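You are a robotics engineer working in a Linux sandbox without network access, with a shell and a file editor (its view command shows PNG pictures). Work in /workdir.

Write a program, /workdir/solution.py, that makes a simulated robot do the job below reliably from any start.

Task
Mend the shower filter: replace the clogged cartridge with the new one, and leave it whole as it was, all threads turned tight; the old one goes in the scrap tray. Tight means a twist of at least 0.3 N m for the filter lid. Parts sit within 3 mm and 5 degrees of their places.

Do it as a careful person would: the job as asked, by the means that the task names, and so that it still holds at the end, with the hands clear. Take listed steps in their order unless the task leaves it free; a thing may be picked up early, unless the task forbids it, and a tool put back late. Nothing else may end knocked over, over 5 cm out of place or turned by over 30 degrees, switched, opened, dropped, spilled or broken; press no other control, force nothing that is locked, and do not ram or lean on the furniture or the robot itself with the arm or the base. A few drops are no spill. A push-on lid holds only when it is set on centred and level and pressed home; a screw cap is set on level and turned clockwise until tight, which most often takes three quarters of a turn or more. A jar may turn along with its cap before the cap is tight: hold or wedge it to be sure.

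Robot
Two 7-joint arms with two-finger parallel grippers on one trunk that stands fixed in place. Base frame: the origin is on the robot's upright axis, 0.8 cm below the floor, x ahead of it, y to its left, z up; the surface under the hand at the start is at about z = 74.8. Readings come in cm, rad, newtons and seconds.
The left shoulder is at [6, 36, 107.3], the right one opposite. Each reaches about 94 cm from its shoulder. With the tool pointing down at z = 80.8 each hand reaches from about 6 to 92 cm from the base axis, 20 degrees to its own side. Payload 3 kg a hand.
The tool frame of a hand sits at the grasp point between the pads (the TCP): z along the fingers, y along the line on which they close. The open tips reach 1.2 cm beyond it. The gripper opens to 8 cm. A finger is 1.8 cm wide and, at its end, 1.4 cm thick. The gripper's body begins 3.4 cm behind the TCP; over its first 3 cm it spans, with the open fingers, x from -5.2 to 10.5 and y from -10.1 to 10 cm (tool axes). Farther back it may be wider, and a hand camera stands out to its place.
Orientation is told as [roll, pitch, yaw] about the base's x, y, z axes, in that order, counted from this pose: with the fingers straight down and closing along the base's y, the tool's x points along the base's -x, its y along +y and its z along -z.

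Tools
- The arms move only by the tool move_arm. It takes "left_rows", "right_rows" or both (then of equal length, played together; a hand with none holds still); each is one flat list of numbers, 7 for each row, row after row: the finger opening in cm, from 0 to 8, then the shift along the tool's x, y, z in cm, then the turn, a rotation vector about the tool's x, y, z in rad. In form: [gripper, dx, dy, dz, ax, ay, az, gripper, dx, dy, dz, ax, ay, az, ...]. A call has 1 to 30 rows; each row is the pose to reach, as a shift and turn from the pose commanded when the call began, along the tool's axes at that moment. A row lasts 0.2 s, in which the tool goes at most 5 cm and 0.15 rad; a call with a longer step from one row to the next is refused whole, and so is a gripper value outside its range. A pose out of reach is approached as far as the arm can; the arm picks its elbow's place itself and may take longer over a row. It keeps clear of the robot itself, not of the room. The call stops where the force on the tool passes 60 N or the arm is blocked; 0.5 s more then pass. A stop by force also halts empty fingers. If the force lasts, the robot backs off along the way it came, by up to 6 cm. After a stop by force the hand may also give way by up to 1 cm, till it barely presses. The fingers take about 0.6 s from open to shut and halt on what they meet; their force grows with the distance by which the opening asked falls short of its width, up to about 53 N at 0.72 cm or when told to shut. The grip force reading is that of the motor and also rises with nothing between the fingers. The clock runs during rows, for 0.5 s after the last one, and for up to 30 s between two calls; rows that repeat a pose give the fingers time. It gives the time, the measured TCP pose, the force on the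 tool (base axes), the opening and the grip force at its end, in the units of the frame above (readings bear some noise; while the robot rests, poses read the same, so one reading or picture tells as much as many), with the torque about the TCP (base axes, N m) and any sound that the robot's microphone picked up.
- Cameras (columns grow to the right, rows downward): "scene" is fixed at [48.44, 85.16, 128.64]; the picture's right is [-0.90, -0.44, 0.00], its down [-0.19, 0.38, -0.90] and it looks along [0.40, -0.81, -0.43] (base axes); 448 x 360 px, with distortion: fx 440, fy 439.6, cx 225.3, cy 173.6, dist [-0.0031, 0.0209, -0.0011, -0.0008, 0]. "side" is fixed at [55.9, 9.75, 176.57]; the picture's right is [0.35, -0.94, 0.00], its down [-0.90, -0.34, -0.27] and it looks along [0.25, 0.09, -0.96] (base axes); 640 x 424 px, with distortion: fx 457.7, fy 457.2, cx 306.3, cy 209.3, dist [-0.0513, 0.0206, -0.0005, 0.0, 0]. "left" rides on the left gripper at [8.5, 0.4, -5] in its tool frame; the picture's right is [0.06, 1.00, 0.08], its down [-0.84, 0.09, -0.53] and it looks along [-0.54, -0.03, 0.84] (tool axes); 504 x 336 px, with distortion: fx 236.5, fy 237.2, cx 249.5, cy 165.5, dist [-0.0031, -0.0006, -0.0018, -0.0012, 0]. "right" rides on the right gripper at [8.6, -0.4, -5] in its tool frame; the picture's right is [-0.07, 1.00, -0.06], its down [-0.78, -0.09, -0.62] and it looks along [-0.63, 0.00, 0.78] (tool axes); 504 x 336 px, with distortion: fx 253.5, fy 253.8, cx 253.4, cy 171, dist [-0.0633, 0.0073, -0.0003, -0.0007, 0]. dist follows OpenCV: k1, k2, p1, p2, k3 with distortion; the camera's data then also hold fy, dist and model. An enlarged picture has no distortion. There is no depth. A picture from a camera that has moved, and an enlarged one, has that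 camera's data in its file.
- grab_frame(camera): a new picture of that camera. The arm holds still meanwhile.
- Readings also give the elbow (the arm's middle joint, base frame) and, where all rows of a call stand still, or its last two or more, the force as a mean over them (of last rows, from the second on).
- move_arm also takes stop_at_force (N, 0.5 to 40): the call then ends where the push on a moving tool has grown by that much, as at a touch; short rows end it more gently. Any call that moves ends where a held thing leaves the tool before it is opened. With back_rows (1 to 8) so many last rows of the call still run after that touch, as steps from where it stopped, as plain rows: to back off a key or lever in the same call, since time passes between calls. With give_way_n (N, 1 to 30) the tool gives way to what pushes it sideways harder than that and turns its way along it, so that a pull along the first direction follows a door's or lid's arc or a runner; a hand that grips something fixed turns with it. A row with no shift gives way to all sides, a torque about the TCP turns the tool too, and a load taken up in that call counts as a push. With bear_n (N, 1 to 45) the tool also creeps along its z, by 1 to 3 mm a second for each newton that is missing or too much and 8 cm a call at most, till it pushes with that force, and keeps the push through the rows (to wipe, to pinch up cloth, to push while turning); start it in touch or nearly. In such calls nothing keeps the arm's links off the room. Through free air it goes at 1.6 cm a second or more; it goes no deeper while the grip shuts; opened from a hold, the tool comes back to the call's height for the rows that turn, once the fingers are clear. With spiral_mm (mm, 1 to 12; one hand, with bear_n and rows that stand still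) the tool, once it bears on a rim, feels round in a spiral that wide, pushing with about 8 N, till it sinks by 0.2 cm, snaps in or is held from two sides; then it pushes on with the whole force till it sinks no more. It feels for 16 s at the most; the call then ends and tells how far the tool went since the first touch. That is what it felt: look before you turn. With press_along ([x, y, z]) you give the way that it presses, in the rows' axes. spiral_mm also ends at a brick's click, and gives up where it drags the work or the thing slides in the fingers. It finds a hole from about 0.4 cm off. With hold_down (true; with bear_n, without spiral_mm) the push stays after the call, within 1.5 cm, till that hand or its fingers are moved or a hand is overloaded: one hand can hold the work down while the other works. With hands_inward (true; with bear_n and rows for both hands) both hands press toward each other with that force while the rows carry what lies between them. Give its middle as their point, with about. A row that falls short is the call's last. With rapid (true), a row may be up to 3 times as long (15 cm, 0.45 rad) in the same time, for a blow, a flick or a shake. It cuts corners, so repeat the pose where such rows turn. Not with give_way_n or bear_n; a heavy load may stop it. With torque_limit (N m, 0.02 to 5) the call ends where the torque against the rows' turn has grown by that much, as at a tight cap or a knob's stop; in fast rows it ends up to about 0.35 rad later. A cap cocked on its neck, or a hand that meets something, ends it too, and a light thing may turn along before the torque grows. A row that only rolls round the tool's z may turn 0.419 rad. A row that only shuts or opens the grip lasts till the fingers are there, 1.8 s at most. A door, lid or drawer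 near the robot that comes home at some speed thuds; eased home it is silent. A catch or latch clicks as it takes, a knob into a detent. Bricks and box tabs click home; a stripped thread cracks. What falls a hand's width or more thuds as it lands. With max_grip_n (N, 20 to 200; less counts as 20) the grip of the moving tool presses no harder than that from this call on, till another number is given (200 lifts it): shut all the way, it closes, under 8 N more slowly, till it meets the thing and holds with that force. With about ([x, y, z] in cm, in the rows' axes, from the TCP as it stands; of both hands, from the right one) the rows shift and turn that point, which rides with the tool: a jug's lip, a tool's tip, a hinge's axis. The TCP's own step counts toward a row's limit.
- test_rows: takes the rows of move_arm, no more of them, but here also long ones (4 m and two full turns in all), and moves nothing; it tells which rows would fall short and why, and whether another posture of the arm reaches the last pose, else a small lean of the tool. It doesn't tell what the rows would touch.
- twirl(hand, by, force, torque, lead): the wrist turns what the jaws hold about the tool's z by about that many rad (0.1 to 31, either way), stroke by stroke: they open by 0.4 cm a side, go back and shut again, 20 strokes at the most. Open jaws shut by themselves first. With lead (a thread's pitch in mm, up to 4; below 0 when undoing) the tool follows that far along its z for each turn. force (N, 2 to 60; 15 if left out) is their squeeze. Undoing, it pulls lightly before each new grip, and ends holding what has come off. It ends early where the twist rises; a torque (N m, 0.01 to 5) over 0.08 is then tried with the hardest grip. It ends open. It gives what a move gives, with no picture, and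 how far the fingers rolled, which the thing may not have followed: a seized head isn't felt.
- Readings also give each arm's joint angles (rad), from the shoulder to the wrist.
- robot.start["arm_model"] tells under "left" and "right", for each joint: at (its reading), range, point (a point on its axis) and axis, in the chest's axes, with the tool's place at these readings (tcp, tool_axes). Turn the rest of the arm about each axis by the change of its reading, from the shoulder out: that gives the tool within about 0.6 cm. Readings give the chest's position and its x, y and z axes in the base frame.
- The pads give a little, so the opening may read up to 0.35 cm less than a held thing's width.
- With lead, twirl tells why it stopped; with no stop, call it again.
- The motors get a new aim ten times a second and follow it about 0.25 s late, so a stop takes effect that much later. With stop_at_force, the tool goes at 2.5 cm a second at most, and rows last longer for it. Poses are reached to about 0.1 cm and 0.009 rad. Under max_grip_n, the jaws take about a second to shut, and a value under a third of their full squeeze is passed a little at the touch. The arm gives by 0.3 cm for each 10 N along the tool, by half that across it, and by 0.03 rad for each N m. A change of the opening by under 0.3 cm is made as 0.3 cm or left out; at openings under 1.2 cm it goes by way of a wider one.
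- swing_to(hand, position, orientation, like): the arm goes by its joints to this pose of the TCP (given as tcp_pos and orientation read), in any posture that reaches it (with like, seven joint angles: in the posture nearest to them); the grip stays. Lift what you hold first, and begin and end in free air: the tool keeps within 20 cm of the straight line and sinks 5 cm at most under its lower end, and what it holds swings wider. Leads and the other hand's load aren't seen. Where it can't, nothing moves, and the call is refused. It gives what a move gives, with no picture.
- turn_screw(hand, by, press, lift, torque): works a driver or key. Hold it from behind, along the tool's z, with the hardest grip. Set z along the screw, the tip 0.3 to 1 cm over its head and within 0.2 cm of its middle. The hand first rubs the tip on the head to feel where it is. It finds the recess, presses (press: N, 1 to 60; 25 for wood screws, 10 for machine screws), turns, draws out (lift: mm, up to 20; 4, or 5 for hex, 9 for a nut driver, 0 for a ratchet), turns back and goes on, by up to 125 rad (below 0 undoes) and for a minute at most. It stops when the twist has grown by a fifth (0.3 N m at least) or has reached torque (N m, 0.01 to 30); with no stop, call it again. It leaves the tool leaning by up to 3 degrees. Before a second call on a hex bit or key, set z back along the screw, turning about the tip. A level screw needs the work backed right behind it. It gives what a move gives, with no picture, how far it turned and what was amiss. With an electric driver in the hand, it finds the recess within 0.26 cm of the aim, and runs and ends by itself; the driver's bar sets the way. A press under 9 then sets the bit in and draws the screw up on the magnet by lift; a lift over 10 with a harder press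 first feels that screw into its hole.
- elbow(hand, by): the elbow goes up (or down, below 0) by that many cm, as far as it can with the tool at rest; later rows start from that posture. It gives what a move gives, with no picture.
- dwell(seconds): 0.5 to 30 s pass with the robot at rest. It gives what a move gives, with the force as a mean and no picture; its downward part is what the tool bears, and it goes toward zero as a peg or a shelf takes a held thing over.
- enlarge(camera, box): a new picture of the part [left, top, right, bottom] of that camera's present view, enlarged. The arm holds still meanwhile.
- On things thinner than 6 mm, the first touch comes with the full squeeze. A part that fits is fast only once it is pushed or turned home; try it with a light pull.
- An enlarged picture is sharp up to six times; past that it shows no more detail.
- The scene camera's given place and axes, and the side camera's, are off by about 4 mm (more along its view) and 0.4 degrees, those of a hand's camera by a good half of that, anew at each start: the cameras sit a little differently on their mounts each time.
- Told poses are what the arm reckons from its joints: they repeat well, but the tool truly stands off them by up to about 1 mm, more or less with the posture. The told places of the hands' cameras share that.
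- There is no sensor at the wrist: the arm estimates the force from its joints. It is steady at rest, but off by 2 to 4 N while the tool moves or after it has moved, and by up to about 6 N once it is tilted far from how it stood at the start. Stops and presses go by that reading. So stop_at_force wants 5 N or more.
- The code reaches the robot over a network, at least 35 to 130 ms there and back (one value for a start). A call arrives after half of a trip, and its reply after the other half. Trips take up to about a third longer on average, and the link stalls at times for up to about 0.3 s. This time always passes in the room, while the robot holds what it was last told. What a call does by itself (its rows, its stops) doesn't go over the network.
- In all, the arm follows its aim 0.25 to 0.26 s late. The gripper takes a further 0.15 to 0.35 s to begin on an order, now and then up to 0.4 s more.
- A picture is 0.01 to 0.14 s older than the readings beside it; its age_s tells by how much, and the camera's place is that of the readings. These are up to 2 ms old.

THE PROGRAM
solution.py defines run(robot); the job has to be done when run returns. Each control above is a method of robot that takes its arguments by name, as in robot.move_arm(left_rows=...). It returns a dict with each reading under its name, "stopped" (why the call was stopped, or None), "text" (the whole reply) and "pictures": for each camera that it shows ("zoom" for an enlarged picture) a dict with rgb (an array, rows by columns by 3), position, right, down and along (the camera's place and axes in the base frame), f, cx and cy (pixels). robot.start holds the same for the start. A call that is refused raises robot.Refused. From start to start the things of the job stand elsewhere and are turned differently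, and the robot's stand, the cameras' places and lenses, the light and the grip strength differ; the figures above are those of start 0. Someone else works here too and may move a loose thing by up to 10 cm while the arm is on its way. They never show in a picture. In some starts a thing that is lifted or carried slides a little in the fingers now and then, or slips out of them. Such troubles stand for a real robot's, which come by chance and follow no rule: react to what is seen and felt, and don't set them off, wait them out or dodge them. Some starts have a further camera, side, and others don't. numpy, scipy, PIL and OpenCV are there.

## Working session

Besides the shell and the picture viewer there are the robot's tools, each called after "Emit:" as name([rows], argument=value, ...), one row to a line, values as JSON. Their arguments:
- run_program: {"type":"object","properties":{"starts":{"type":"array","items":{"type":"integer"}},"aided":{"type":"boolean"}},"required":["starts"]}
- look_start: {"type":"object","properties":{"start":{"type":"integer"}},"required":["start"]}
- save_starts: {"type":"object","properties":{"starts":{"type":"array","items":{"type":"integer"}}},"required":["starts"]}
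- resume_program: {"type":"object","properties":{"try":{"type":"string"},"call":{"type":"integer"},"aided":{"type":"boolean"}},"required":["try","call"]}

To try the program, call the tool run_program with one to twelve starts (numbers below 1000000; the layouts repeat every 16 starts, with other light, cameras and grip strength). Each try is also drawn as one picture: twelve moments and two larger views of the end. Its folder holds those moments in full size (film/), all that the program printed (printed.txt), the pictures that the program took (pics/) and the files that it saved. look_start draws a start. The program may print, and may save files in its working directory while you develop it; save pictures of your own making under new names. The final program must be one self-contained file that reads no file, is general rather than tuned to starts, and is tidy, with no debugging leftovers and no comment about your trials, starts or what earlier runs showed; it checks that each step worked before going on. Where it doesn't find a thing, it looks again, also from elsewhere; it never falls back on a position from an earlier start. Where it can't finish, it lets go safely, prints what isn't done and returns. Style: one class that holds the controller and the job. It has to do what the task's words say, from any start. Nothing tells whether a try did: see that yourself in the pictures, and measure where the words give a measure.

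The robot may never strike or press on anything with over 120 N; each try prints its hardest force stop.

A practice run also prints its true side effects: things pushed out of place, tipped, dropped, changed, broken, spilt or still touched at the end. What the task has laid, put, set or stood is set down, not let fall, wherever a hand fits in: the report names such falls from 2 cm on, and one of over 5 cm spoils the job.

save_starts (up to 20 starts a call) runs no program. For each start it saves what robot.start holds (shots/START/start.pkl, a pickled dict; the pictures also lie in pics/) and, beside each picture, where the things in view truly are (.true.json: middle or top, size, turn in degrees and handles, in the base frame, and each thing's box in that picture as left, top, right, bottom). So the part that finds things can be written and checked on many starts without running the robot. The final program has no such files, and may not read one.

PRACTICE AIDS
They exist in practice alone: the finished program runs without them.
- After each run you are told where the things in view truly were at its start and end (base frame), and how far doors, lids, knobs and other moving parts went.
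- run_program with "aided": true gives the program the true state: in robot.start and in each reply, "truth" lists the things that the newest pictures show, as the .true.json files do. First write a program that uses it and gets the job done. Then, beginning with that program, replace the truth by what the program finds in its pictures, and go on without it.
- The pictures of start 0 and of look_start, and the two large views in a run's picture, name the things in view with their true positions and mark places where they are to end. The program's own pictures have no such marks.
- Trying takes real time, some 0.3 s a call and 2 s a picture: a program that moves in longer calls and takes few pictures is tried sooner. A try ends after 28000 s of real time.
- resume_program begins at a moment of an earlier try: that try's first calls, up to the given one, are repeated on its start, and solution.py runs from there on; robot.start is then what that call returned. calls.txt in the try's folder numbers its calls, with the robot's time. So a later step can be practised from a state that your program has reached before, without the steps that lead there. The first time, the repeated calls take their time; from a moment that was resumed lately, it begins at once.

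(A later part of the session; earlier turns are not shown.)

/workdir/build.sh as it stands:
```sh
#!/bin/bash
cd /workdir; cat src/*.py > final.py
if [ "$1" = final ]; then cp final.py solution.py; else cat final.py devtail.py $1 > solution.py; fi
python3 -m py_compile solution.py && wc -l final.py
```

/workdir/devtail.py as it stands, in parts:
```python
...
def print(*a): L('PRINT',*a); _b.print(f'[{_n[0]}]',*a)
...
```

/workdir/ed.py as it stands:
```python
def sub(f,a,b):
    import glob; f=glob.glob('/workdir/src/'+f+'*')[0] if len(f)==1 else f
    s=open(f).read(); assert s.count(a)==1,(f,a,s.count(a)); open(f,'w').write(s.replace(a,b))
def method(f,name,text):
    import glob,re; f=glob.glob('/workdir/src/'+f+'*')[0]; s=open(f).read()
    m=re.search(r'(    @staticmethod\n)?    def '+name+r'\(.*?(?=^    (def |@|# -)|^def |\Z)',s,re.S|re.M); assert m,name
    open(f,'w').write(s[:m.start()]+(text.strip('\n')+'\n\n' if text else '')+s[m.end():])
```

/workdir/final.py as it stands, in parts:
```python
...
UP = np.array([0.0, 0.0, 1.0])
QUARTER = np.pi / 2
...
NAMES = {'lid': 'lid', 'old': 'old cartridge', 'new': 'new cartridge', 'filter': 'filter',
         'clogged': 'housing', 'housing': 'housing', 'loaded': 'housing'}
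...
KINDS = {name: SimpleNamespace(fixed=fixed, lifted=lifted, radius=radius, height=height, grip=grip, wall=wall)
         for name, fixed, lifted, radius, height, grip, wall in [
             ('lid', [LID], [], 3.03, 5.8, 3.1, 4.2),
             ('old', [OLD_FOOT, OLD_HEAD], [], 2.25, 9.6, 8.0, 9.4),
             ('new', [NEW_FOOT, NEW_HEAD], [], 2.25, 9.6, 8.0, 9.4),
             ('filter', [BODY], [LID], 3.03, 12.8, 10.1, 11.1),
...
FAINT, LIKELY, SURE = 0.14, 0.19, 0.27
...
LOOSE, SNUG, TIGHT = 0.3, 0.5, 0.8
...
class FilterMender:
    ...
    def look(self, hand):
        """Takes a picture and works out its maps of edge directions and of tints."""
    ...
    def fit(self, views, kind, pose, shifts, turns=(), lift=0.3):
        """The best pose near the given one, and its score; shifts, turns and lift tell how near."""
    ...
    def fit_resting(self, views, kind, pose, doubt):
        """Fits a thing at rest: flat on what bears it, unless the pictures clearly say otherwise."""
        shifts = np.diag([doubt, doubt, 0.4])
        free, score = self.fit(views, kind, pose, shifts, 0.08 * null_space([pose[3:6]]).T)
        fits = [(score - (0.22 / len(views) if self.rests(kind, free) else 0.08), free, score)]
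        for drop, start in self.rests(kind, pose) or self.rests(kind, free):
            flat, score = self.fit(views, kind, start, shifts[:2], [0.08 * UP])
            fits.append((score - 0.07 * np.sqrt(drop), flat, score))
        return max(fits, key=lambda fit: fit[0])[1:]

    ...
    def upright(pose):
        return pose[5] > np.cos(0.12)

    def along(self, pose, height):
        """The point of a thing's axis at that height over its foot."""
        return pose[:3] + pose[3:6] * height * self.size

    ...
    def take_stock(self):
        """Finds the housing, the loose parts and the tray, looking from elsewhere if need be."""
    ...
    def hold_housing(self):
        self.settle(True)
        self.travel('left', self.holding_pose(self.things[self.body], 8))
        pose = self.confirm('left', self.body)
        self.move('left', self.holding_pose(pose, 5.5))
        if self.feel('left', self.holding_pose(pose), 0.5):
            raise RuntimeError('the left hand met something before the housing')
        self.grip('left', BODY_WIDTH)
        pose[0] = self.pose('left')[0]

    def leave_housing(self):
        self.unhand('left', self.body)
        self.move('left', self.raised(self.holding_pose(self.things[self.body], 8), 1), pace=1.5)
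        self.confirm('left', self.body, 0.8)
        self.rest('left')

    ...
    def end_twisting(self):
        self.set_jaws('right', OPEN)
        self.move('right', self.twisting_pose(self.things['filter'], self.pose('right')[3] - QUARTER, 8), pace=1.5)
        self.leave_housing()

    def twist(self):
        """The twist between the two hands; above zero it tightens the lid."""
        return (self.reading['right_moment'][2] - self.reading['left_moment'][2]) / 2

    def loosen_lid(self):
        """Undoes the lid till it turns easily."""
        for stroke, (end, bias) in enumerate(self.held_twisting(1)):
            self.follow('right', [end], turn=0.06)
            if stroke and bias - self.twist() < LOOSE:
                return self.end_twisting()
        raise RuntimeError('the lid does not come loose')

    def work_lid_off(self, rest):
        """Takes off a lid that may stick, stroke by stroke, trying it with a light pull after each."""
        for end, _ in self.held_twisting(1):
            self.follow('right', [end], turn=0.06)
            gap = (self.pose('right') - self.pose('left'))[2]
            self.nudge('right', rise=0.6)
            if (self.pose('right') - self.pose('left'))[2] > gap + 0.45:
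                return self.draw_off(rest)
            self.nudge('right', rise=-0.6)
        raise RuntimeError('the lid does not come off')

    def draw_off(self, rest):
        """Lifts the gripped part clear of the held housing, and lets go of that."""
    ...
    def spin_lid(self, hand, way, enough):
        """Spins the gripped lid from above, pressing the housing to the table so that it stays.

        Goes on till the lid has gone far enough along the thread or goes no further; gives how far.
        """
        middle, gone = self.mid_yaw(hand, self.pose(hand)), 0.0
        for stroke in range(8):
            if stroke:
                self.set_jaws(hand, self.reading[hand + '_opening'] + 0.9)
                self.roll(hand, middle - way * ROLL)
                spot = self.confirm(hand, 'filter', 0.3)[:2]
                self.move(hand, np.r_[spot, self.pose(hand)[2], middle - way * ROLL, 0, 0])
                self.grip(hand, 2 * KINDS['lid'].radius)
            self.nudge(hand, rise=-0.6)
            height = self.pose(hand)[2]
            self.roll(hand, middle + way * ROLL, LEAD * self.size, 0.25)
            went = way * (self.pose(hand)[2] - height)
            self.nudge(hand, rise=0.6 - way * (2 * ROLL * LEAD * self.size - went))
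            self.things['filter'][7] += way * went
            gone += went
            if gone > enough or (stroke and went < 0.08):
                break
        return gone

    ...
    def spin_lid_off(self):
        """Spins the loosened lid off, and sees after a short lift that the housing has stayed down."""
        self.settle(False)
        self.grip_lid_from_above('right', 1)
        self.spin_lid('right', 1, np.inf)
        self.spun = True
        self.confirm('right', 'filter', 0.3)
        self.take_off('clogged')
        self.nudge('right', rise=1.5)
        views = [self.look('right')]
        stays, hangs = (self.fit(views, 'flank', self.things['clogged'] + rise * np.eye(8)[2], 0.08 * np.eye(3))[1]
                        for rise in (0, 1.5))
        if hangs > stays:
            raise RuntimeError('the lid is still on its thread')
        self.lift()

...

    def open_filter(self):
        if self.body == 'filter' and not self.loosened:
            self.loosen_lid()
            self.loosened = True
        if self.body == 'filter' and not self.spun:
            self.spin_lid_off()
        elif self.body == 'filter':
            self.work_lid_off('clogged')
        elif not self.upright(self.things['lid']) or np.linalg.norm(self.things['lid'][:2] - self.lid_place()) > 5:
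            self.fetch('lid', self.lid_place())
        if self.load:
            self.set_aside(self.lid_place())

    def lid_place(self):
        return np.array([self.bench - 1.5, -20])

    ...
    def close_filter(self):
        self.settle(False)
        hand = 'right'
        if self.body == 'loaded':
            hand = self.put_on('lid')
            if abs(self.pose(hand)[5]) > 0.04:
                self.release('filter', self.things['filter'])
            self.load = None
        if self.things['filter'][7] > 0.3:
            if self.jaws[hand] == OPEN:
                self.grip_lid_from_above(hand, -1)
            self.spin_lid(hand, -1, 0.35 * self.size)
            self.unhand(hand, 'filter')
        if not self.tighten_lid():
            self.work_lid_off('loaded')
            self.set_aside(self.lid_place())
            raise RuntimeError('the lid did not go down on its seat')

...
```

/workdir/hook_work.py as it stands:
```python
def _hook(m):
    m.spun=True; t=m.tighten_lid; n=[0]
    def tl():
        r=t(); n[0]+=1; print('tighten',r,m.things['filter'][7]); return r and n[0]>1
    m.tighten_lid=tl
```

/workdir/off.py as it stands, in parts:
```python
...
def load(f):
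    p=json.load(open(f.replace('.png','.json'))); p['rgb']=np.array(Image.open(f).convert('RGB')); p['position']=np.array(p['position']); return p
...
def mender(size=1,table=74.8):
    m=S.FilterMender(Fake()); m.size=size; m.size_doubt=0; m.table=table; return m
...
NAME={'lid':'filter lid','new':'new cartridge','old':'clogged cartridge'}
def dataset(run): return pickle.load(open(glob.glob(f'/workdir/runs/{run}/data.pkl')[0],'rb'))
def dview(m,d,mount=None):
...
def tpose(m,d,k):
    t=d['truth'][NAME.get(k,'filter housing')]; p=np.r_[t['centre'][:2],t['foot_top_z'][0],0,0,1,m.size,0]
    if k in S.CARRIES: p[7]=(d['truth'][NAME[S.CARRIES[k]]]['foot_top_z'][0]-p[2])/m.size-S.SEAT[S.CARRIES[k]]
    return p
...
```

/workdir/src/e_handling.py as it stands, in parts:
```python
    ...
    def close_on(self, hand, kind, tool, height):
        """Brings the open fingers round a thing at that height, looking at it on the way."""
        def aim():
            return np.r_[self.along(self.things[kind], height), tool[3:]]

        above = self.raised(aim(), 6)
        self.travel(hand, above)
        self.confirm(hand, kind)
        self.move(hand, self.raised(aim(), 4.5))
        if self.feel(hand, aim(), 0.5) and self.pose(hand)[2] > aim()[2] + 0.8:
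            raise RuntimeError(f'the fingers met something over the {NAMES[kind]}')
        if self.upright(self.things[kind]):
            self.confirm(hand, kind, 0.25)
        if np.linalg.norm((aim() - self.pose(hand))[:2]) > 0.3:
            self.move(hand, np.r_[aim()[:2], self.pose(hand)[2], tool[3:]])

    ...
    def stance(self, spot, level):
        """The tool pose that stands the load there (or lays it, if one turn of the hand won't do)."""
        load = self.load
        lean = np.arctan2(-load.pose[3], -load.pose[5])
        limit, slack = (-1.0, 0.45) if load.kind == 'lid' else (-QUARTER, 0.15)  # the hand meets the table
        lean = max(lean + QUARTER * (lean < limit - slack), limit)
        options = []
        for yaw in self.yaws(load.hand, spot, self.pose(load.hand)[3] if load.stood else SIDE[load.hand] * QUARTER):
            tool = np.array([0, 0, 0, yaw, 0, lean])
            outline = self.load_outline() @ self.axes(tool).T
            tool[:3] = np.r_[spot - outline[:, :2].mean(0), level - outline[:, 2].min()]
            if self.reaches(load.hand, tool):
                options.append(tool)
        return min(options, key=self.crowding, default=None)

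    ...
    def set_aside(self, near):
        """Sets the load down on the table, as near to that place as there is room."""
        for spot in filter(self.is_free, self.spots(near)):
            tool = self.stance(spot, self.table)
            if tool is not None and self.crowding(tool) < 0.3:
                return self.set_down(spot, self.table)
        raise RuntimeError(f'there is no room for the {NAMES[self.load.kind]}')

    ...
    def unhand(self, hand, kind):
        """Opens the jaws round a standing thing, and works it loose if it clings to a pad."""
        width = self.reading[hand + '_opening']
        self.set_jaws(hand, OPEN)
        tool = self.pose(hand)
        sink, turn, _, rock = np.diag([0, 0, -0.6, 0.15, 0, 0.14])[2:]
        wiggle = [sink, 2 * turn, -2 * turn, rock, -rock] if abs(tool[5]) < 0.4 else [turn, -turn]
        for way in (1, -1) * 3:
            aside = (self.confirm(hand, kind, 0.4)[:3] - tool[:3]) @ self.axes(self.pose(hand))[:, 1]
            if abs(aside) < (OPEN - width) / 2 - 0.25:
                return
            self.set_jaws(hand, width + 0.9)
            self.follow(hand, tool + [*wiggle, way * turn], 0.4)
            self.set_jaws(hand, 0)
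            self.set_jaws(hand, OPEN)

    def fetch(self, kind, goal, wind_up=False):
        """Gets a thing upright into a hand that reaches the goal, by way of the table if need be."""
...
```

View /workdir/v/a.png

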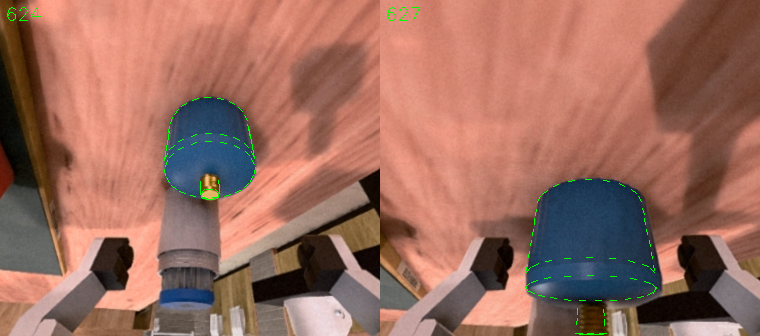

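```bash
cd /workdir && grep -h "^ *= calibrate" runs/039_*/log.txt | cut -c1-260; cat > t1.py <<'EOF'
from off import *
from scipy.linalg import null_space
np.set_printoptions(precision=2,suppress=True,linewidth=200)
for run,n in (('039_start19',627),('039_start21',247),('039_start19',589)):
    D=dataset(run); d=min(D,key=lambda d:abs(d['n']-n)); m=mender(d['size'],d['table']); v=dview(m,d); p=tpose(m,d,'lid')
    print(run,n,p,d['truth']['filter lid']['size'])
    for _ in range(2): print('  free',*m.fit([v],'lid',p,np.diag([.25,.25,.4]),0.08*null_space([p[3:6]]).T))
    print('  plumb',*m.fit([v],'lid',p,np.diag([.25,.25,.4])))
    print('  flat',*m.fit([v],'lid',p,np.diag([.25,.25,.4])[:2]))
EOF
python3 t1.py
```

```text
 = calibrate {'right': '[-0.28 0.03 0.42 0.49 0.23 0.13]', 'left': '[0.20 -0.08 -0.67 -0.05 -0.34 0.04]'} table 74.36 size 0.890 [65.68 -0.14 74.34 0.00 0.00 1.00 0.89 0.03] truth@56 [65.7, -0.2] foot 74.3 tilt 0 yaw -85.0 | part@56 foot 80.4 yaw -85.0 [4.0, 4
 = calibrate {'right': '[-0.00 -0.16 0.04 -0.15 0.40 0.40]', 'left': '[-0.26 -0.00 0.02 0.13 -0.87 -0.15]'} table 73.39 size 1.029 [65.21 -0.23 73.24 0.00 0.00 1.00 1.03 0.25] truth@57 [65.2, -0.4] foot 73.3 tilt 0 yaw -91.0 | part@57 foot 80.6 yaw 161.0 [4.6,
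 = calibrate {'right': '[0.05 -0.07 -0.26 -0.19 -0.16 -0.05]', 'left': '[0.06 -0.10 0.02 0.05 -0.07 0.09]'} table 74.50 size 1.007 [64.50 -0.11 74.45 0.00 0.00 1.00 1.01 0.02] truth@56 [64.5, -0.2] foot 74.5 tilt 0 yaw -82.0 | part@56 foot 81.4 yaw -82.0 [4.5,
 = calibrate {'right': '[-0.14 0.17 0.29 0.27 0.14 -0.58]', 'left': '[0.03 -0.12 0.04 -0.53 -0.80 -0.76]'} table 74.31 size 0.881 [65.82 -0.17 74.28 0.00 0.00 1.00 0.88 0.00] truth@56 [65.8, -0.1] foot 74.3 tilt 0 yaw -85.0 | part@56 foot 80.4 yaw -85.0 [4.0, 
039_start19 627 [68.1  -7.   74.3   0.    0.    1.    0.89  0.  ] [5.4, 5.4, 5.2]
  free [68.1  -7.09 74.42 -0.03  0.05  1.    0.89  0.  ] 0.3964227162977333
  free [68.1  -7.09 74.43 -0.03  0.05  1.    0.89  0.  ] 0.39627955852774865
  plumb [68.09 -7.08 74.58  0.    0.    1.    0.89  0.  ] 0.4189166352576687
  flat [67.81 -6.82 74.3   0.    0.    1.    0.89  0.  ] 0.23096862880609204
039_start21 247 [67.4  -7.6  73.3   0.    0.    1.    1.03  0.  ] [6.2, 6.2, 6.0]
  free [67.42 -7.84 73.37 -0.03  0.13  0.99  1.03  0.  ] 0.3510349591573079
  free [67.37 -7.66 73.13  0.02  0.15  0.99  1.03  0.  ] 0.3706222693125407
  plumb [67.36 -7.55 73.53  0.    0.    1.    1.03  0.  ] 0.3742391831713563
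  flat [67.48 -6.85 73.3   0.    0.    1.    1.03  0.  ] 0.21093431755157774
039_start19 589 [65.4   0.7  86.1   0.    0.    1.    0.89  0.  ] [5.4, 5.4, 5.2]
  free [64.97  1.02 86.51 -0.    0.    1.    0.89  0.  ] 0.4526741996644035
  free [64.97  1.02 86.51 -0.    0.    1.    0.89  0.  ] 0.45299386221265037
  plumb [64.99  1.   86.51  0.    0.    1.    0.89  0.  ] 0.4513424464634487
  flat [65.37  1.12 86.1   0.    0.    1.    0.89  0.  ] 0.13637599711193255
```

```bash
cd /workdir && nproc && cat > t2.py <<'EOF'
from off import *
from multiprocessing import Pool
cv2.setNumThreads(1)
np.set_printoptions(precision=2,suppress=True,linewidth=200)
def job(run):
    out=[]
    try: D=dataset(run)
    except Exception: return out
    for d in D:
        if d['mount'] is None or d['jaws']<7.5 or len(d['fits'])!=1 or d['fits'][0][3]!='confirm': continue
        k,p0,p1,_=d['fits'][0]; t=d['truth'].get(NAME.get(k,'filter housing'))
        if not t or t['n']!=d['n'] or t['tilt']>2 or np.linalg.norm(np.array(t['centre'][:2])-p0[:2])>1: continue
        m=mender(d['size'],d['table']); v=dview(m,d); T=tpose(m,d,k)
        near=np.linalg.norm(m.along(T,S.KINDS[k].grip)-d['tool'][:3])<2.5 or (d['tool'][5]<-1.3 and np.linalg.norm((T[:2]-d['tool'][:2]))<2)
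        r=[m.fit_resting([v],k,p0,.35)]+[m.fit([v],k,p0,np.diag([.35,.35,z])) for z in (.06,.15)]
        out.append((k,near,d['tool'][5]<-1.3,[np.linalg.norm(p[:2]-T[:2]) for p,s in r]+[s for p,s in r]))
    return out
if __name__=='__main__':
    runs=[r[5:] for r in sorted(glob.glob('runs/02[235]_*')+glob.glob('runs/039_*'))]
    R={}
    for o in Pool(4).map(job,runs):
        for k,near,flat,x in o: R.setdefault((flat,near,k),[]).append(x)
    for k,a in sorted(R.items()):
        a=np.array(a); print(k,len(a),'err mean',a[:,:3].mean(0),'max',a[:,:3].max(0),'score min',a[:,3:].min(0))
EOF
time OMP_NUM_THREADS=1 python3 t2.py
```

```text
2
(np.False_, np.False_, 'clogged') 2 err mean [0.08 0.09 0.1 ] max [0.1  0.11 0.12] score min [0.5 0.5 0.5]
(np.False_, np.False_, 'filter') 47 err mean [0.09 0.09 0.09] max [0.22 0.22 0.22] score min [0.41 0.41 0.42]
(np.False_, np.False_, 'lid') 42 err mean [0.11 0.08 0.08] max [0.19 0.21 0.21] score min [0.38 0.41 0.41]
(np.False_, np.False_, 'loaded') 22 err mean [0.08 0.07 0.08] max [0.16 0.17 0.2 ] score min [0.41 0.46 0.49]
(np.False_, np.False_, 'new') 22 err mean [0.1  0.08 0.08] max [0.22 0.18 0.18] score min [0.43 0.32 0.43]
(np.False_, np.False_, 'old') 8 err mean [0.43 0.37 0.4 ] max [1.04 0.49 0.5 ] score min [0.33 0.33 0.33]
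(np.False_, np.True_, 'clogged') 4 err mean [0.03 0.06 0.07] max [0.06 0.07 0.07] score min [0.44 0.46 0.46]
(np.False_, np.True_, 'filter') 75 err mean [0.09 0.09 0.09] max [0.24 0.24 0.26] score min [0.32 0.32 0.35]
(np.False_, np.True_, 'lid') 64 err mean [0.19 0.09 0.09] max [1.   0.29 0.26] score min [0.18 0.29 0.32]
(np.False_, np.True_, 'loaded') 17 err mean [0.07 0.07 0.08] max [0.14 0.17 0.18] score min [0.38 0.4  0.4 ]
(np.False_, np.True_, 'new') 25 err mean [0.09 0.07 0.07] max [0.21 0.18 0.17] score min [0.29 0.42 0.42]
(np.False_, np.True_, 'old') 20 err mean [0.17 0.1  0.11] max [0.61 0.3  0.3 ] score min [0.28 0.29 0.32]
(np.True_, np.False_, 'clogged') 26 err mean [0.12 0.12 0.13] max [0.3  0.36 0.38] score min [0.41 0.42 0.42]
(np.True_, np.False_, 'filter') 91 err mean [0.11 0.11 0.11] max [0.33 0.34 0.35] score min [0.33 0.33 0.33]
(np.True_, np.False_, 'housing') 15 err mean [0.14 0.14 0.19] max [0.51 0.43 0.55] score min [0.38 0.39 0.4 ]
(np.True_, np.False_, 'loaded') 4 err mean [0.14 0.16 0.19] max [0.28 0.35 0.44] score min [0.38 0.4  0.42]
(np.True_, np.True_, 'clogged') 4 err mean [0.14 0.15 0.15] max [0.17 0.19 0.2 ] score min [0.4  0.43 0.44]
(np.True_, np.True_, 'filter') 11 err mean [0.18 0.18 0.18] max [0.24 0.24 0.24] score min [0.29 0.29 0.29]
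(np.True_, np.True_, 'housing') 4 err mean [0.15 0.17 0.16] max [0.18 0.18 0.21] score min [0.35 0.39 0.39]
(np.True_, np.True_, 'loaded') 4 err mean [0.17 0.17 0.17] max [0.34 0.33 0.33] score min [0.37 0.37 0.37]
real	0m55.595s
user	1m47.139s
sys	0m0.768s
```

```bash
cd /workdir && cat > e1.py <<'EOF'
from ed import *
sub('b',"start, shifts[:2], [0.08 * UP])","start, shifts * [1, 1, 0.15], [0.08 * UP])")
method('c','confirm','''
    def confirm(self, hand, kind, close=False):
        """Looks whether a thing is still about where it was, and notes its pose."""
        doubt, least = (0.35, LIKELY) if close else (0.6, SURE)
        pose, score = self.fit_resting([self.look(hand)], kind, self.things[kind], doubt)
        if score < least:
            raise RuntimeError(f'the {NAMES[kind]} is not where it was')
        self.things[kind] = pose
        return pose
''')
sub('e',"self.confirm(hand, kind, 0.25)","self.confirm(hand, kind, close=True)")
sub('e',"self.confirm(hand, kind, 0.4)","self.confirm(hand, kind, close=True)")
sub('f',"self.confirm(hand, 'filter', 0.3)","self.confirm(hand, 'filter', close=True)")
sub('f',"self.confirm('right', 'filter', 0.3)","self.confirm('right', 'filter', close=True)")
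sub('f',"self.confirm('left', self.body, 0.8)","self.confirm('left', self.body)")
sub('e',"""        limit, slack = (-1.0, 0.45) if load.kind == 'lid' else (-QUARTER, 0.15)  # the hand meets the table
        lean = max(lean + QUARTER * (lean < limit - slack), limit)
""","""        least, most, slack = (-1.0, 0.55, 0.45) if load.kind == 'lid' else (-QUARTER, QUARTER, 0.15)
        lean = np.clip(lean + QUARTER * (lean < least - slack), least, most)  # or the hand meets the table
""")
sub('f',"""                return self.draw_off(rest)
""","""                self.draw_off(rest)
                return self.set_aside(self.lid_place())
""")
method('g','open_filter','''
    def open_filter(self):
        if self.body != 'filter':
            if not self.upright(self.things['lid']) or np.linalg.norm(self.things['lid'][:2] - self.lid_place()) > 5:
                self.fetch('lid', self.lid_place())
                self.set_aside(self.lid_place())
        elif self.spun:
            self.work_lid_off('clogged')
            self.take_stock()
        else:
            if not self.loosened:
                self.loosen_lid()
            self.spin_lid_off()
            self.set_aside(self.lid_place())
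''')
sub('f',"""bias - self.twist() < LOOSE:
                return self.end_twisting()""","""bias - self.twist() < LOOSE:
                self.loosened = True
                return self.end_twisting()""")
EOF
python3 e1.py && ./build.sh hook_work.py
```

```text
1175 final.py
```

Emit:
run_program(starts=[19,21,23,29], aided=true)

```text
start 19: the program crashed; ended at 1151 s after 520 calls; force stops 0; side effects: filter housing was pushed out of place; picture: runs/040_start19/film.png
truly, at the start (base frame, cm): new cartridge middle [77.5, 32.2, 79.8], turned -42.0 degrees; filter lid middle [80.3, 14.0, 84.2], turned -85.0 degrees; scrap tray top [84.3, -2.3, 75.9], turned 97.0 degrees; filter housing middle [80.3, 14.0, 79.1], turned -85.0 degrees
truly, at the end (base frame, cm): new cartridge middle [65.5, 0.0, 79.3], turned -47.0 degrees; filter lid middle [63.7, -22.5, 76.9], turned -140.0 degrees; clogged cartridge middle [84.3, -1.9, 80.1], turned -120.0 degrees; scrap tray top [84.3, -2.3, 75.9], turned 97.0 degrees; filter housing middle [65.5, 0.1, 77.9], turned -90.0 degrees; scrap tray middle [84.3, -2.3, 76.9], turned 97.0 degrees; shower filter kit board middle [82.7, 13.7, 74.9], turned -84.0 degrees
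[376] tighten True 0.06242278356285948
Traceback (most recent call last):
  File "solution.py", line 1235, in run
    try: m.mend()
         ~~~~~~^^
  File "solution.py", line 1165, in mend
    if undone or not self.attempt(step):
                     ~~~~~~~~~~~~^^^^^^
  File "solution.py", line 1151, in attempt
    step()
    ~~~~^^
  File "solution.py", line 1218, in g
    try: r=f(self,*a,**k)
           ~^^^^^^^^^^^^^
  File "solution.py", line 1136, in close_filter
    self.set_aside(self.lid_place())
    ~~~~~~~~~~~~~~^^^^^^^^^^^^^^^^^^
  File "solution.py", line 738, in set_aside
    tool = self.stance(spot, self.table)
  File "solution.py", line 713, in stance
    lean = np.arctan2(-load.pose[3], -load.pose[5])
                       ^^^^^^^^^
AttributeError: 'NoneType' object has no attribute 'pose'

start 21: the program crashed; ended at 1225 s after 567 calls; force stops 0; side effects: filter housing was pushed out of place; picture: runs/040_start21/film.png
truly, at the start (base frame, cm): new cartridge middle [79.8, 30.0, 79.4], turned -106.0 degrees; filter lid middle [79.2, 4.7, 84.8], turned 161.0 degrees; scrap tray top [82.2, -10.7, 74.9], turned 85.0 degrees; scrap tray middle [82.2, -10.7, 76.0], turned 85.0 degrees; filter housing middle [79.2, 4.7, 78.6], turned -91.0 degrees; shower filter kit board middle [82.8, 5.9, 73.9], turned -89.0 degrees
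truly, at the end (base frame, cm): new cartridge middle [65.2, -0.4, 79.1], turned -118.0 degrees; filter lid middle [63.1, -20.1, 76.3], turned 112.0 degrees; clogged cartridge middle [82.2, -10.5, 79.8], turned -108.0 degrees; scrap tray top [82.2, -10.7, 74.9], turned 85.0 degrees; filter housing middle [65.1, -0.3, 77.5], turned -102.0 degrees; scrap tray middle [82.2, -10.7, 76.0], turned 85.0 degrees; shower filter kit board middle [82.8, 5.9, 73.9], turned -89.0 degrees
[393] tighten True 0.06756075544235438
Traceback (most recent call last):
  File "solution.py", line 1235, in run
    try: m.mend()
         ~~~~~~^^
  File "solution.py", line 1165, in mend
    if undone or not self.attempt(step):
                     ~~~~~~~~~~~~^^^^^^
  File "solution.py", line 1151, in attempt
    step()
    ~~~~^^
  File "solution.py", line 1218, in g
    try: r=f(self,*a,**k)
           ~^^^^^^^^^^^^^
  File "solution.py", line 1136, in close_filter
    self.set_aside(self.lid_place())
    ~~~~~~~~~~~~~~^^^^^^^^^^^^^^^^^^
  File "solution.py", line 738, in set_aside
    tool = self.stance(spot, self.table)
  File "solution.py", line 713, in stance
    lean = np.arctan2(-load.pose[3], -load.pose[5])
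                       ^^^^^^^^^
AttributeError: 'NoneType' object has no attribute 'pose'

start 23: the program crashed; ended at 1301 s after 585 calls; force stops 0; side effects: filter housing was pushed out of place; picture: runs/040_start23/film.png
truly, at the start (base frame, cm): new cartridge middle [76.7, 28.5, 79.3], turned 9.0 degrees; filter lid middle [77.9, 3.6, 84.2], turned 36.0 degrees; scrap tray top [82.1, -13.1, 75.2], turned 104.0 degrees; filter housing middle [77.9, 3.7, 78.6], turned -88.0 degrees; scrap tray middle [82.1, -13.1, 76.4], turned 104.0 degrees
truly, at the end (base frame, cm): new cartridge middle [64.1, -0.5, 78.9], turned -16.0 degrees; filter lid middle [61.8, -19.3, 76.3], turned 33.0 degrees; clogged cartridge middle [82.4, -12.8, 79.7], turned -105.0 degrees; scrap tray top [82.1, -13.1, 75.2], turned 104.0 degrees; filter housing middle [64.0, -0.4, 77.4], turned -112.0 degrees; scrap tray middle [82.1, -13.1, 76.4], turned 104.0 degrees; shower filter kit board middle [81.5, 6.0, 74.1], turned -87.0 degrees
[31] Setback: the filter has slid to the fingertips.
[423] tighten True 0.007097798457675683
Traceback (most recent call last):
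  File "solution.py", line 1235, in run
    try: m.mend()
         ~~~~~~^^
  File "solution.py", line 1165, in mend
    if undone or not self.attempt(step):
                     ~~~~~~~~~~~~^^^^^^
  File "solution.py", line 1151, in attempt
    step()
    ~~~~^^
  File "solution.py", line 1218, in g
    try: r=f(self,*a,**k)
           ~^^^^^^^^^^^^^
  File "solution.py", line 1136, in close_filter
    self.set_aside(self.lid_place())
    ~~~~~~~~~~~~~~^^^^^^^^^^^^^^^^^^
  File "solution.py", line 738, in set_aside
    tool = self.stance(spot, self.table)
  File "solution.py", line 713, in stance
    lean = np.arctan2(-load.pose[3], -load.pose[5])
                       ^^^^^^^^^
AttributeError: 'NoneType' object has no attribute 'pose'

start 29: the program crashed; ended at 1335 s after 601 calls; force stops 0; side effects: filter housing was pushed out of place; picture: runs/040_start29/film.png
truly, at the start (base frame, cm): new cartridge middle [80.1, 28.1, 80.6], turned -60.0 degrees; filter lid middle [79.2, 7.4, 85.8], turned -95.0 degrees; scrap tray top [81.4, -11.7, 76.1], turned 91.0 degrees; scrap tray middle [81.4, -11.7, 77.2], turned 91.0 degrees; filter housing middle [79.2, 7.4, 79.9], turned -95.0 degrees
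truly, at the end (base frame, cm): new cartridge middle [64.6, -0.5, 80.3], turned -81.0 degrees; filter lid middle [63.0, -19.5, 77.5], turned 141.0 degrees; clogged cartridge middle [81.7, -11.5, 81.0], turned -93.0 degrees; scrap tray top [81.4, -11.7, 76.1], turned 91.0 degrees; filter housing middle [64.8, -0.5, 78.7], turned -112.0 degrees; scrap tray middle [81.4, -11.7, 77.2], turned 91.0 degrees; shower filter kit board middle [82.1, 6.5, 75.1], turned -89.0 degrees
[427] tighten True 0.09896444863181725
Traceback (most recent call last):
  File "solution.py", line 1235, in run
    try: m.mend()
         ~~~~~~^^
  File "solution.py", line 1165, in mend
    if undone or not self.attempt(step):
                     ~~~~~~~~~~~~^^^^^^
  File "solution.py", line 1151, in attempt
    step()
    ~~~~^^
  File "solution.py", line 1218, in g
    try: r=f(self,*a,**k)
           ~^^^^^^^^^^^^^
  File "solution.py", line 1136, in close_filter
    self.set_aside(self.lid_place())
    ~~~~~~~~~~~~~~^^^^^^^^^^^^^^^^^^
  File "solution.py", line 738, in set_aside
    tool = self.stance(spot, self.table)
  File "solution.py", line 713, in stance
    lean = np.arctan2(-load.pose[3], -load.pose[5])
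                       ^^^^^^^^^
AttributeError: 'NoneType' object has no attribute 'pose'
```

```bash
cd /workdir && python3 - <<'EOF'
from ed import *
sub('g',"""            self.work_lid_off('loaded')
            self.set_aside(self.lid_place())
""","""            self.work_lid_off('loaded')
""")
EOF
./build.sh
```

```text
1174 final.py
```

Emit:
run_program(starts=[100,101,102,103,104,105,106,107,108,109,110,111], aided=true)

```text
start 100: the program ran to its end; ended at 675 s after 312 calls; force stops 0; side effects: none; picture: runs/041_start100/film.png
truly, at the start (base frame, cm): new cartridge middle [75.3, 31.4, 80.3], turned -102.0 degrees; filter lid middle [80.3, 11.8, 85.5], turned 15.0 degrees; scrap tray top [83.8, -3.6, 75.9], turned 97.0 degrees; scrap tray middle [83.8, -3.6, 77.0], turned 97.0 degrees; filter housing middle [80.3, 11.8, 79.6], turned -76.0 degrees; shower filter kit board middle [81.4, 14.0, 75.0], turned -83.0 degrees
truly, at the end (base frame, cm): new cartridge middle [80.3, 11.6, 81.2], turned -139.0 degrees; filter lid middle [80.3, 11.7, 85.4], turned 57.0 degrees; clogged cartridge middle [84.0, -3.9, 80.7], turned -87.0 degrees; scrap tray top [83.8, -3.6, 75.9], turned 97.0 degrees; filter housing middle [80.3, 11.7, 79.6], turned -90.0 degrees; shower filter kit board middle [81.4, 14.0, 75.0], turned -83.0 degrees
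[312] The filter is mended.

start 101: the program ran to its end; ended at 766 s after 350 calls; force stops 0; side effects: none; picture: runs/041_start101/film.png
truly, at the start (base frame, cm): new cartridge middle [79.8, 30.0, 79.4], turned -106.0 degrees; filter lid middle [79.2, 4.7, 84.8], turned 161.0 degrees; scrap tray top [82.2, -10.7, 74.9], turned 85.0 degrees; scrap tray middle [82.2, -10.7, 76.0], turned 85.0 degrees
truly, at the end (base frame, cm): new cartridge middle [79.3, 4.7, 80.2], turned -111.0 degrees; filter lid middle [79.3, 4.6, 84.6], turned -3.0 degrees; clogged cartridge middle [81.8, -11.1, 79.8], turned -50.0 degrees; scrap tray top [82.2, -10.7, 74.9], turned 85.0 degrees; scrap tray middle [82.2, -10.7, 76.0], turned 85.0 degrees; filter housing middle [79.3, 4.6, 78.6], turned -54.0 degrees; shower filter kit board middle [82.8, 5.9, 73.9], turned -89.0 degrees
[203] Setback: the lid is not where it was.
[350] The filter is mended.

start 102: the program ran to its end; ended at 755 s after 349 calls; force stops 0; side effects: none; picture: runs/041_start102/film.png
truly, at the start (base frame, cm): new cartridge middle [76.8, 35.2, 80.9], turned 50.0 degrees; filter lid middle [80.2, 11.2, 85.9], turned -70.0 degrees; scrap tray top [83.8, -4.3, 76.5], turned 98.0 degrees; scrap tray middle [83.8, -4.3, 77.6], turned 98.0 degrees; filter housing middle [80.2, 11.2, 80.1], turned -70.0 degrees
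truly, at the end (base frame, cm): new cartridge middle [80.2, 11.1, 81.7], turned 32.0 degrees; filter lid middle [80.2, 11.2, 85.9], turned -27.0 degrees; clogged cartridge middle [84.0, -4.0, 81.3], turned -84.0 degrees; scrap tray top [83.8, -4.3, 76.5], turned 98.0 degrees; filter housing middle [80.2, 11.2, 80.1], turned -69.0 degrees; shower filter kit board middle [82.6, 12.6, 75.5], turned -84.0 degrees
[178] Setback: the new cartridge has slipped out.
[349] The filter is mended.

start 103: the program ran to its end; ended at 698 s after 331 calls; force stops 0; side effects: none; picture: runs/041_start103/film.png
truly, at the start (base frame, cm): new cartridge middle [76.7, 28.5, 79.3], turned 9.0 degrees; filter lid middle [77.9, 3.6, 84.2], turned 36.0 degrees; scrap tray top [82.1, -13.1, 75.2], turned 104.0 degrees; scrap tray middle [82.1, -13.1, 76.4], turned 104.0 degrees; filter housing middle [77.9, 3.7, 78.6], turned -88.0 degrees; shower filter kit board middle [81.5, 6.0, 74.1], turned -87.0 degrees
truly, at the end (base frame, cm): new cartridge middle [78.0, 3.6, 80.1], turned -26.0 degrees; filter lid middle [78.0, 3.7, 84.1], turned -67.0 degrees; clogged cartridge middle [82.0, -13.0, 79.7], turned -35.0 degrees; scrap tray top [82.1, -13.1, 75.2], turned 104.0 degrees; scrap tray middle [82.1, -13.1, 76.4], turned 104.0 degrees; filter housing middle [78.0, 3.7, 78.6], turned -69.0 degrees; shower filter kit board middle [81.5, 6.0, 74.1], turned -87.0 degrees
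[331] The filter is mended.

start 104: the program ran to its end; ended at 750 s after 343 calls; force stops 0; side effects: none; picture: runs/041_start104/film.png
truly, at the start (base frame, cm): new cartridge middle [81.4, 13.1, 78.9], turned 65.0 degrees; filter lid middle [80.6, -5.6, 83.4], turned -91.0 degrees; scrap tray top [82.7, -21.6, 74.9], turned 85.0 degrees; scrap tray middle [82.7, -21.6, 76.0], turned 85.0 degrees; filter housing middle [80.6, -5.6, 78.2], turned -91.0 degrees
truly, at the end (base frame, cm): new cartridge middle [80.7, -5.6, 79.6], turned 29.0 degrees; filter lid middle [80.6, -5.5, 83.4], turned 118.0 degrees; clogged cartridge middle [81.9, -21.6, 79.2], turned -53.0 degrees; scrap tray top [82.8, -21.6, 74.9], turned 85.0 degrees; scrap tray middle [82.8, -21.6, 76.0], turned 85.0 degrees; filter housing middle [80.6, -5.5, 78.2], turned -94.0 degrees
[190] Setback: the housing is not where it was.
[343] The filter is mended.

start 105: the program ran to its end; ended at 712 s after 336 calls; force stops 0; side effects: none; picture: runs/041_start105/film.png
truly, at the start (base frame, cm): new cartridge middle [81.7, 11.7, 79.1], turned -171.0 degrees; filter lid middle [82.8, -11.7, 84.0], turned -101.0 degrees; scrap tray top [83.7, -25.7, 74.8], turned 88.0 degrees; scrap tray middle [83.7, -25.7, 76.0], turned 88.0 degrees
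truly, at the end (base frame, cm): new cartridge middle [82.9, -11.8, 79.9], turned 173.0 degrees; filter lid middle [82.8, -11.7, 84.0], turned 40.0 degrees; clogged cartridge middle [83.3, -25.6, 79.5], turned -73.0 degrees; scrap tray top [83.7, -25.7, 74.8], turned 88.0 degrees; scrap tray middle [83.7, -25.7, 76.0], turned 88.0 degrees; filter housing middle [82.8, -11.7, 78.4], turned -72.0 degrees; shower filter kit board middle [85.5, -9.0, 73.8], turned -90.0 degrees
[307] Setback: the filter has slipped out.
[336] The filter is mended.

start 106: the program crashed; ended at 1134 s after 482 calls; force stops 0; side effects: filter housing was pushed out of place; picture: runs/041_start106/film.png
truly, at the start (base frame, cm): new cartridge middle [77.6, 28.0, 80.5], turned 4.0 degrees; filter lid middle [79.0, 11.5, 85.6], turned -81.0 degrees; scrap tray top [82.5, -7.2, 76.1], turned -100.0 degrees; scrap tray middle [82.5, -7.2, 77.2], turned -100.0 degrees; filter housing middle [79.0, 11.5, 79.8], turned -81.0 degrees; shower filter kit board middle [81.8, 9.2, 75.1], turned -87.0 degrees
truly, at the end (base frame, cm): new cartridge middle [77.6, 28.0, 80.5], turned 4.0 degrees; filter lid middle [62.9, -20.0, 77.4], turned -101.0 degrees; clogged cartridge middle [57.1, -12.2, 79.3], turned -99.0 degrees; scrap tray top [82.6, -7.3, 76.1], turned -100.0 degrees; scrap tray middle [82.6, -7.3, 77.2], turned -100.0 degrees; filter housing middle [64.8, -1.6, 78.6], turned -3.0 degrees; shower filter kit board middle [81.8, 9.2, 75.1], turned -87.0 degrees; filter leaflet middle [105.8, 3.2, 87.7], turned -80.0 degrees
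[119] Setback: the lid has slipped out.
[257] Setback: the old cartridge has slipped out.
[349] Setback: the old cartridge is not to be seen.
Traceback (most recent call last):
  File "solution.py", line 1234, in run
    try: m.mend()
         ~~~~~~^^
  File "solution.py", line 1164, in mend
    if undone or not self.attempt(step):
                     ~~~~~~~~~~~~^^^^^^
  File "solution.py", line 1150, in attempt
    step()
    ~~~~^^
  File "solution.py", line 1217, in g
    try: r=f(self,*a,**k)
           ~^^^^^^^^^^^^^
  File "solution.py", line 1099, in discard_old
    self.fetch('old', self.tray)
    ~~~~~~~~~~^^^^^^^^^^^^^^^^^^
  File "solution.py", line 794, in fetch
    hand, serves = self.take(kind, goal, wind_up)
                   ~~~~~~~~~^^^^^^^^^^^^^^^^^^^^^
  File "solution.py", line 1217, in g
    try: r=f(self,*a,**k)
           ~^^^^^^^^^^^^^
  File "solution.py", line 627, in take
    pose = self.things[kind]
           ~~~~~~~~~~~^^^^^^
KeyError: 'old'

start 107: the program ran to its end; ended at 741 s after 349 calls; force stops 1, the hardest at 63 N; side effects: none; picture: runs/041_start107/film.png
truly, at the start (base frame, cm): new cartridge middle [76.8, 33.8, 80.1], turned 164.0 degrees; filter lid middle [78.4, 13.7, 85.2], turned -12.0 degrees; scrap tray top [84.0, -6.3, 75.6], turned 91.0 degrees; filter housing middle [78.4, 13.7, 79.3], turned -76.0 degrees; scrap tray middle [84.0, -6.3, 76.8], turned 91.0 degrees
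truly, at the end (base frame, cm): new cartridge middle [78.5, 13.2, 80.9], turned 154.0 degrees; filter lid middle [78.4, 13.3, 85.1], turned -38.0 degrees; clogged cartridge middle [83.6, -6.4, 80.5], turned 75.0 degrees; scrap tray top [84.0, -6.3, 75.6], turned 91.0 degrees; filter housing middle [78.4, 13.3, 79.3], turned 91.0 degrees; shower filter kit board middle [81.6, 12.5, 74.6], turned -84.0 degrees; scrap tray middle [84.0, -6.3, 76.8], turned 91.0 degrees
[349] The filter is mended.

start 108: the program ran to its end; ended at 651 s after 302 calls; force stops 1, the hardest at 63 N; side effects: none; picture: runs/041_start108/film.png
truly, at the start (base frame, cm): new cartridge middle [77.1, 31.0, 80.8], turned 141.0 degrees; filter lid middle [79.7, 14.2, 85.8], turned -74.0 degrees; scrap tray top [83.2, -5.8, 76.4], turned 100.0 degrees; scrap tray middle [83.2, -5.8, 77.5], turned 100.0 degrees; filter housing middle [79.7, 14.2, 80.1], turned -74.0 degrees; shower filter kit board middle [82.0, 11.6, 75.5], turned -85.0 degrees
truly, at the end (base frame, cm): new cartridge middle [79.7, 13.9, 81.6], turned 114.0 degrees; filter lid middle [79.7, 14.0, 85.8], turned 165.0 degrees; clogged cartridge middle [83.7, -5.6, 81.2], turned -48.0 degrees; scrap tray top [83.2, -5.8, 76.4], turned 100.0 degrees; filter housing middle [79.7, 14.0, 80.1], turned -51.0 degrees; shower filter kit board middle [82.0, 11.6, 75.5], turned -85.0 degrees; scrap tray middle [83.2, -5.8, 77.5], turned 100.0 degrees
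[302] The filter is mended.

start 109: the program ran to its end; ended at 1355 s after 619 calls; force stops 0; side effects: none; picture: runs/041_start109/film.png
truly, at the start (base frame, cm): new cartridge middle [80.1, 28.1, 80.6], turned -60.0 degrees; filter lid middle [79.2, 7.5, 85.8], turned -95.0 degrees; scrap tray top [81.4, -11.6, 76.1], turned 91.0 degrees; scrap tray middle [81.4, -11.6, 77.2], turned 91.0 degrees; filter housing middle [79.2, 7.5, 79.9], turned -95.0 degrees
truly, at the end (base frame, cm): new cartridge middle [79.2, 7.5, 81.5], turned 88.0 degrees; filter lid middle [79.2, 7.4, 85.8], turned -80.0 degrees; clogged cartridge middle [81.7, -11.3, 81.0], turned 121.0 degrees; scrap tray top [81.4, -11.6, 76.1], turned 91.0 degrees; filter housing middle [79.2, 7.4, 79.9], turned -105.0 degrees; scrap tray middle [81.4, -11.6, 77.2], turned 91.0 degrees; shower filter kit board middle [82.1, 6.5, 75.1], turned -89.0 degrees
[102] Setback: the lid is still on its thread.
[461] Setback: the lid is not where it was.
[619] The filter is mended.

start 110: the program ran to its end; ended at 712 s after 322 calls; force stops 0; side effects: none; picture: runs/041_start110/film.png
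truly, at the start (base frame, cm): new cartridge middle [75.0, 29.7, 79.5], turned 92.0 degrees; filter lid middle [77.9, 11.1, 84.3], turned -71.0 degrees; scrap tray top [81.5, -5.4, 75.3], turned 99.0 degrees; scrap tray middle [81.5, -5.4, 76.5], turned 99.0 degrees; filter housing middle [77.9, 11.1, 78.8], turned -71.0 degrees; shower filter kit board middle [81.2, 10.4, 74.3], turned -85.0 degrees
truly, at the end (base frame, cm): new cartridge middle [78.0, 10.7, 80.3], turned 61.0 degrees; filter lid middle [77.9, 10.8, 84.3], turned 139.0 degrees; clogged cartridge middle [80.8, -5.3, 79.9], turned -52.0 degrees; scrap tray top [81.5, -5.4, 75.3], turned 99.0 degrees; filter housing middle [77.9, 10.8, 78.8], turned -66.0 degrees; shower filter kit board middle [81.2, 10.4, 74.3], turned -85.0 degrees; scrap tray middle [81.5, -5.4, 76.5], turned 99.0 degrees
[322] The filter is mended.

start 111: the program ran to its end; ended at 656 s after 297 calls; force stops 0; side effects: none; picture: runs/041_start111/film.png
truly, at the start (base frame, cm): new cartridge middle [79.7, 21.4, 80.2], turned -60.0 degrees; filter lid middle [78.8, -2.4, 85.2], turned 175.0 degrees; scrap tray top [81.2, -18.9, 76.1], turned 95.0 degrees; scrap tray middle [81.2, -18.9, 77.2], turned 95.0 degrees; filter housing middle [78.8, -2.4, 79.6], turned -107.0 degrees; shower filter kit board middle [82.6, -2.5, 75.2], turned -94.0 degrees
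truly, at the end (base frame, cm): new cartridge middle [78.8, -2.4, 81.0], turned -112.0 degrees; filter lid middle [78.8, -2.3, 84.9], turned -49.0 degrees; clogged cartridge middle [80.9, -18.7, 80.6], turned -22.0 degrees; scrap tray top [81.2, -18.9, 76.1], turned 95.0 degrees; scrap tray middle [81.2, -18.9, 77.2], turned 95.0 degrees; filter housing middle [78.8, -2.3, 79.6], turned -73.0 degrees
[297] The filter is mended.
```

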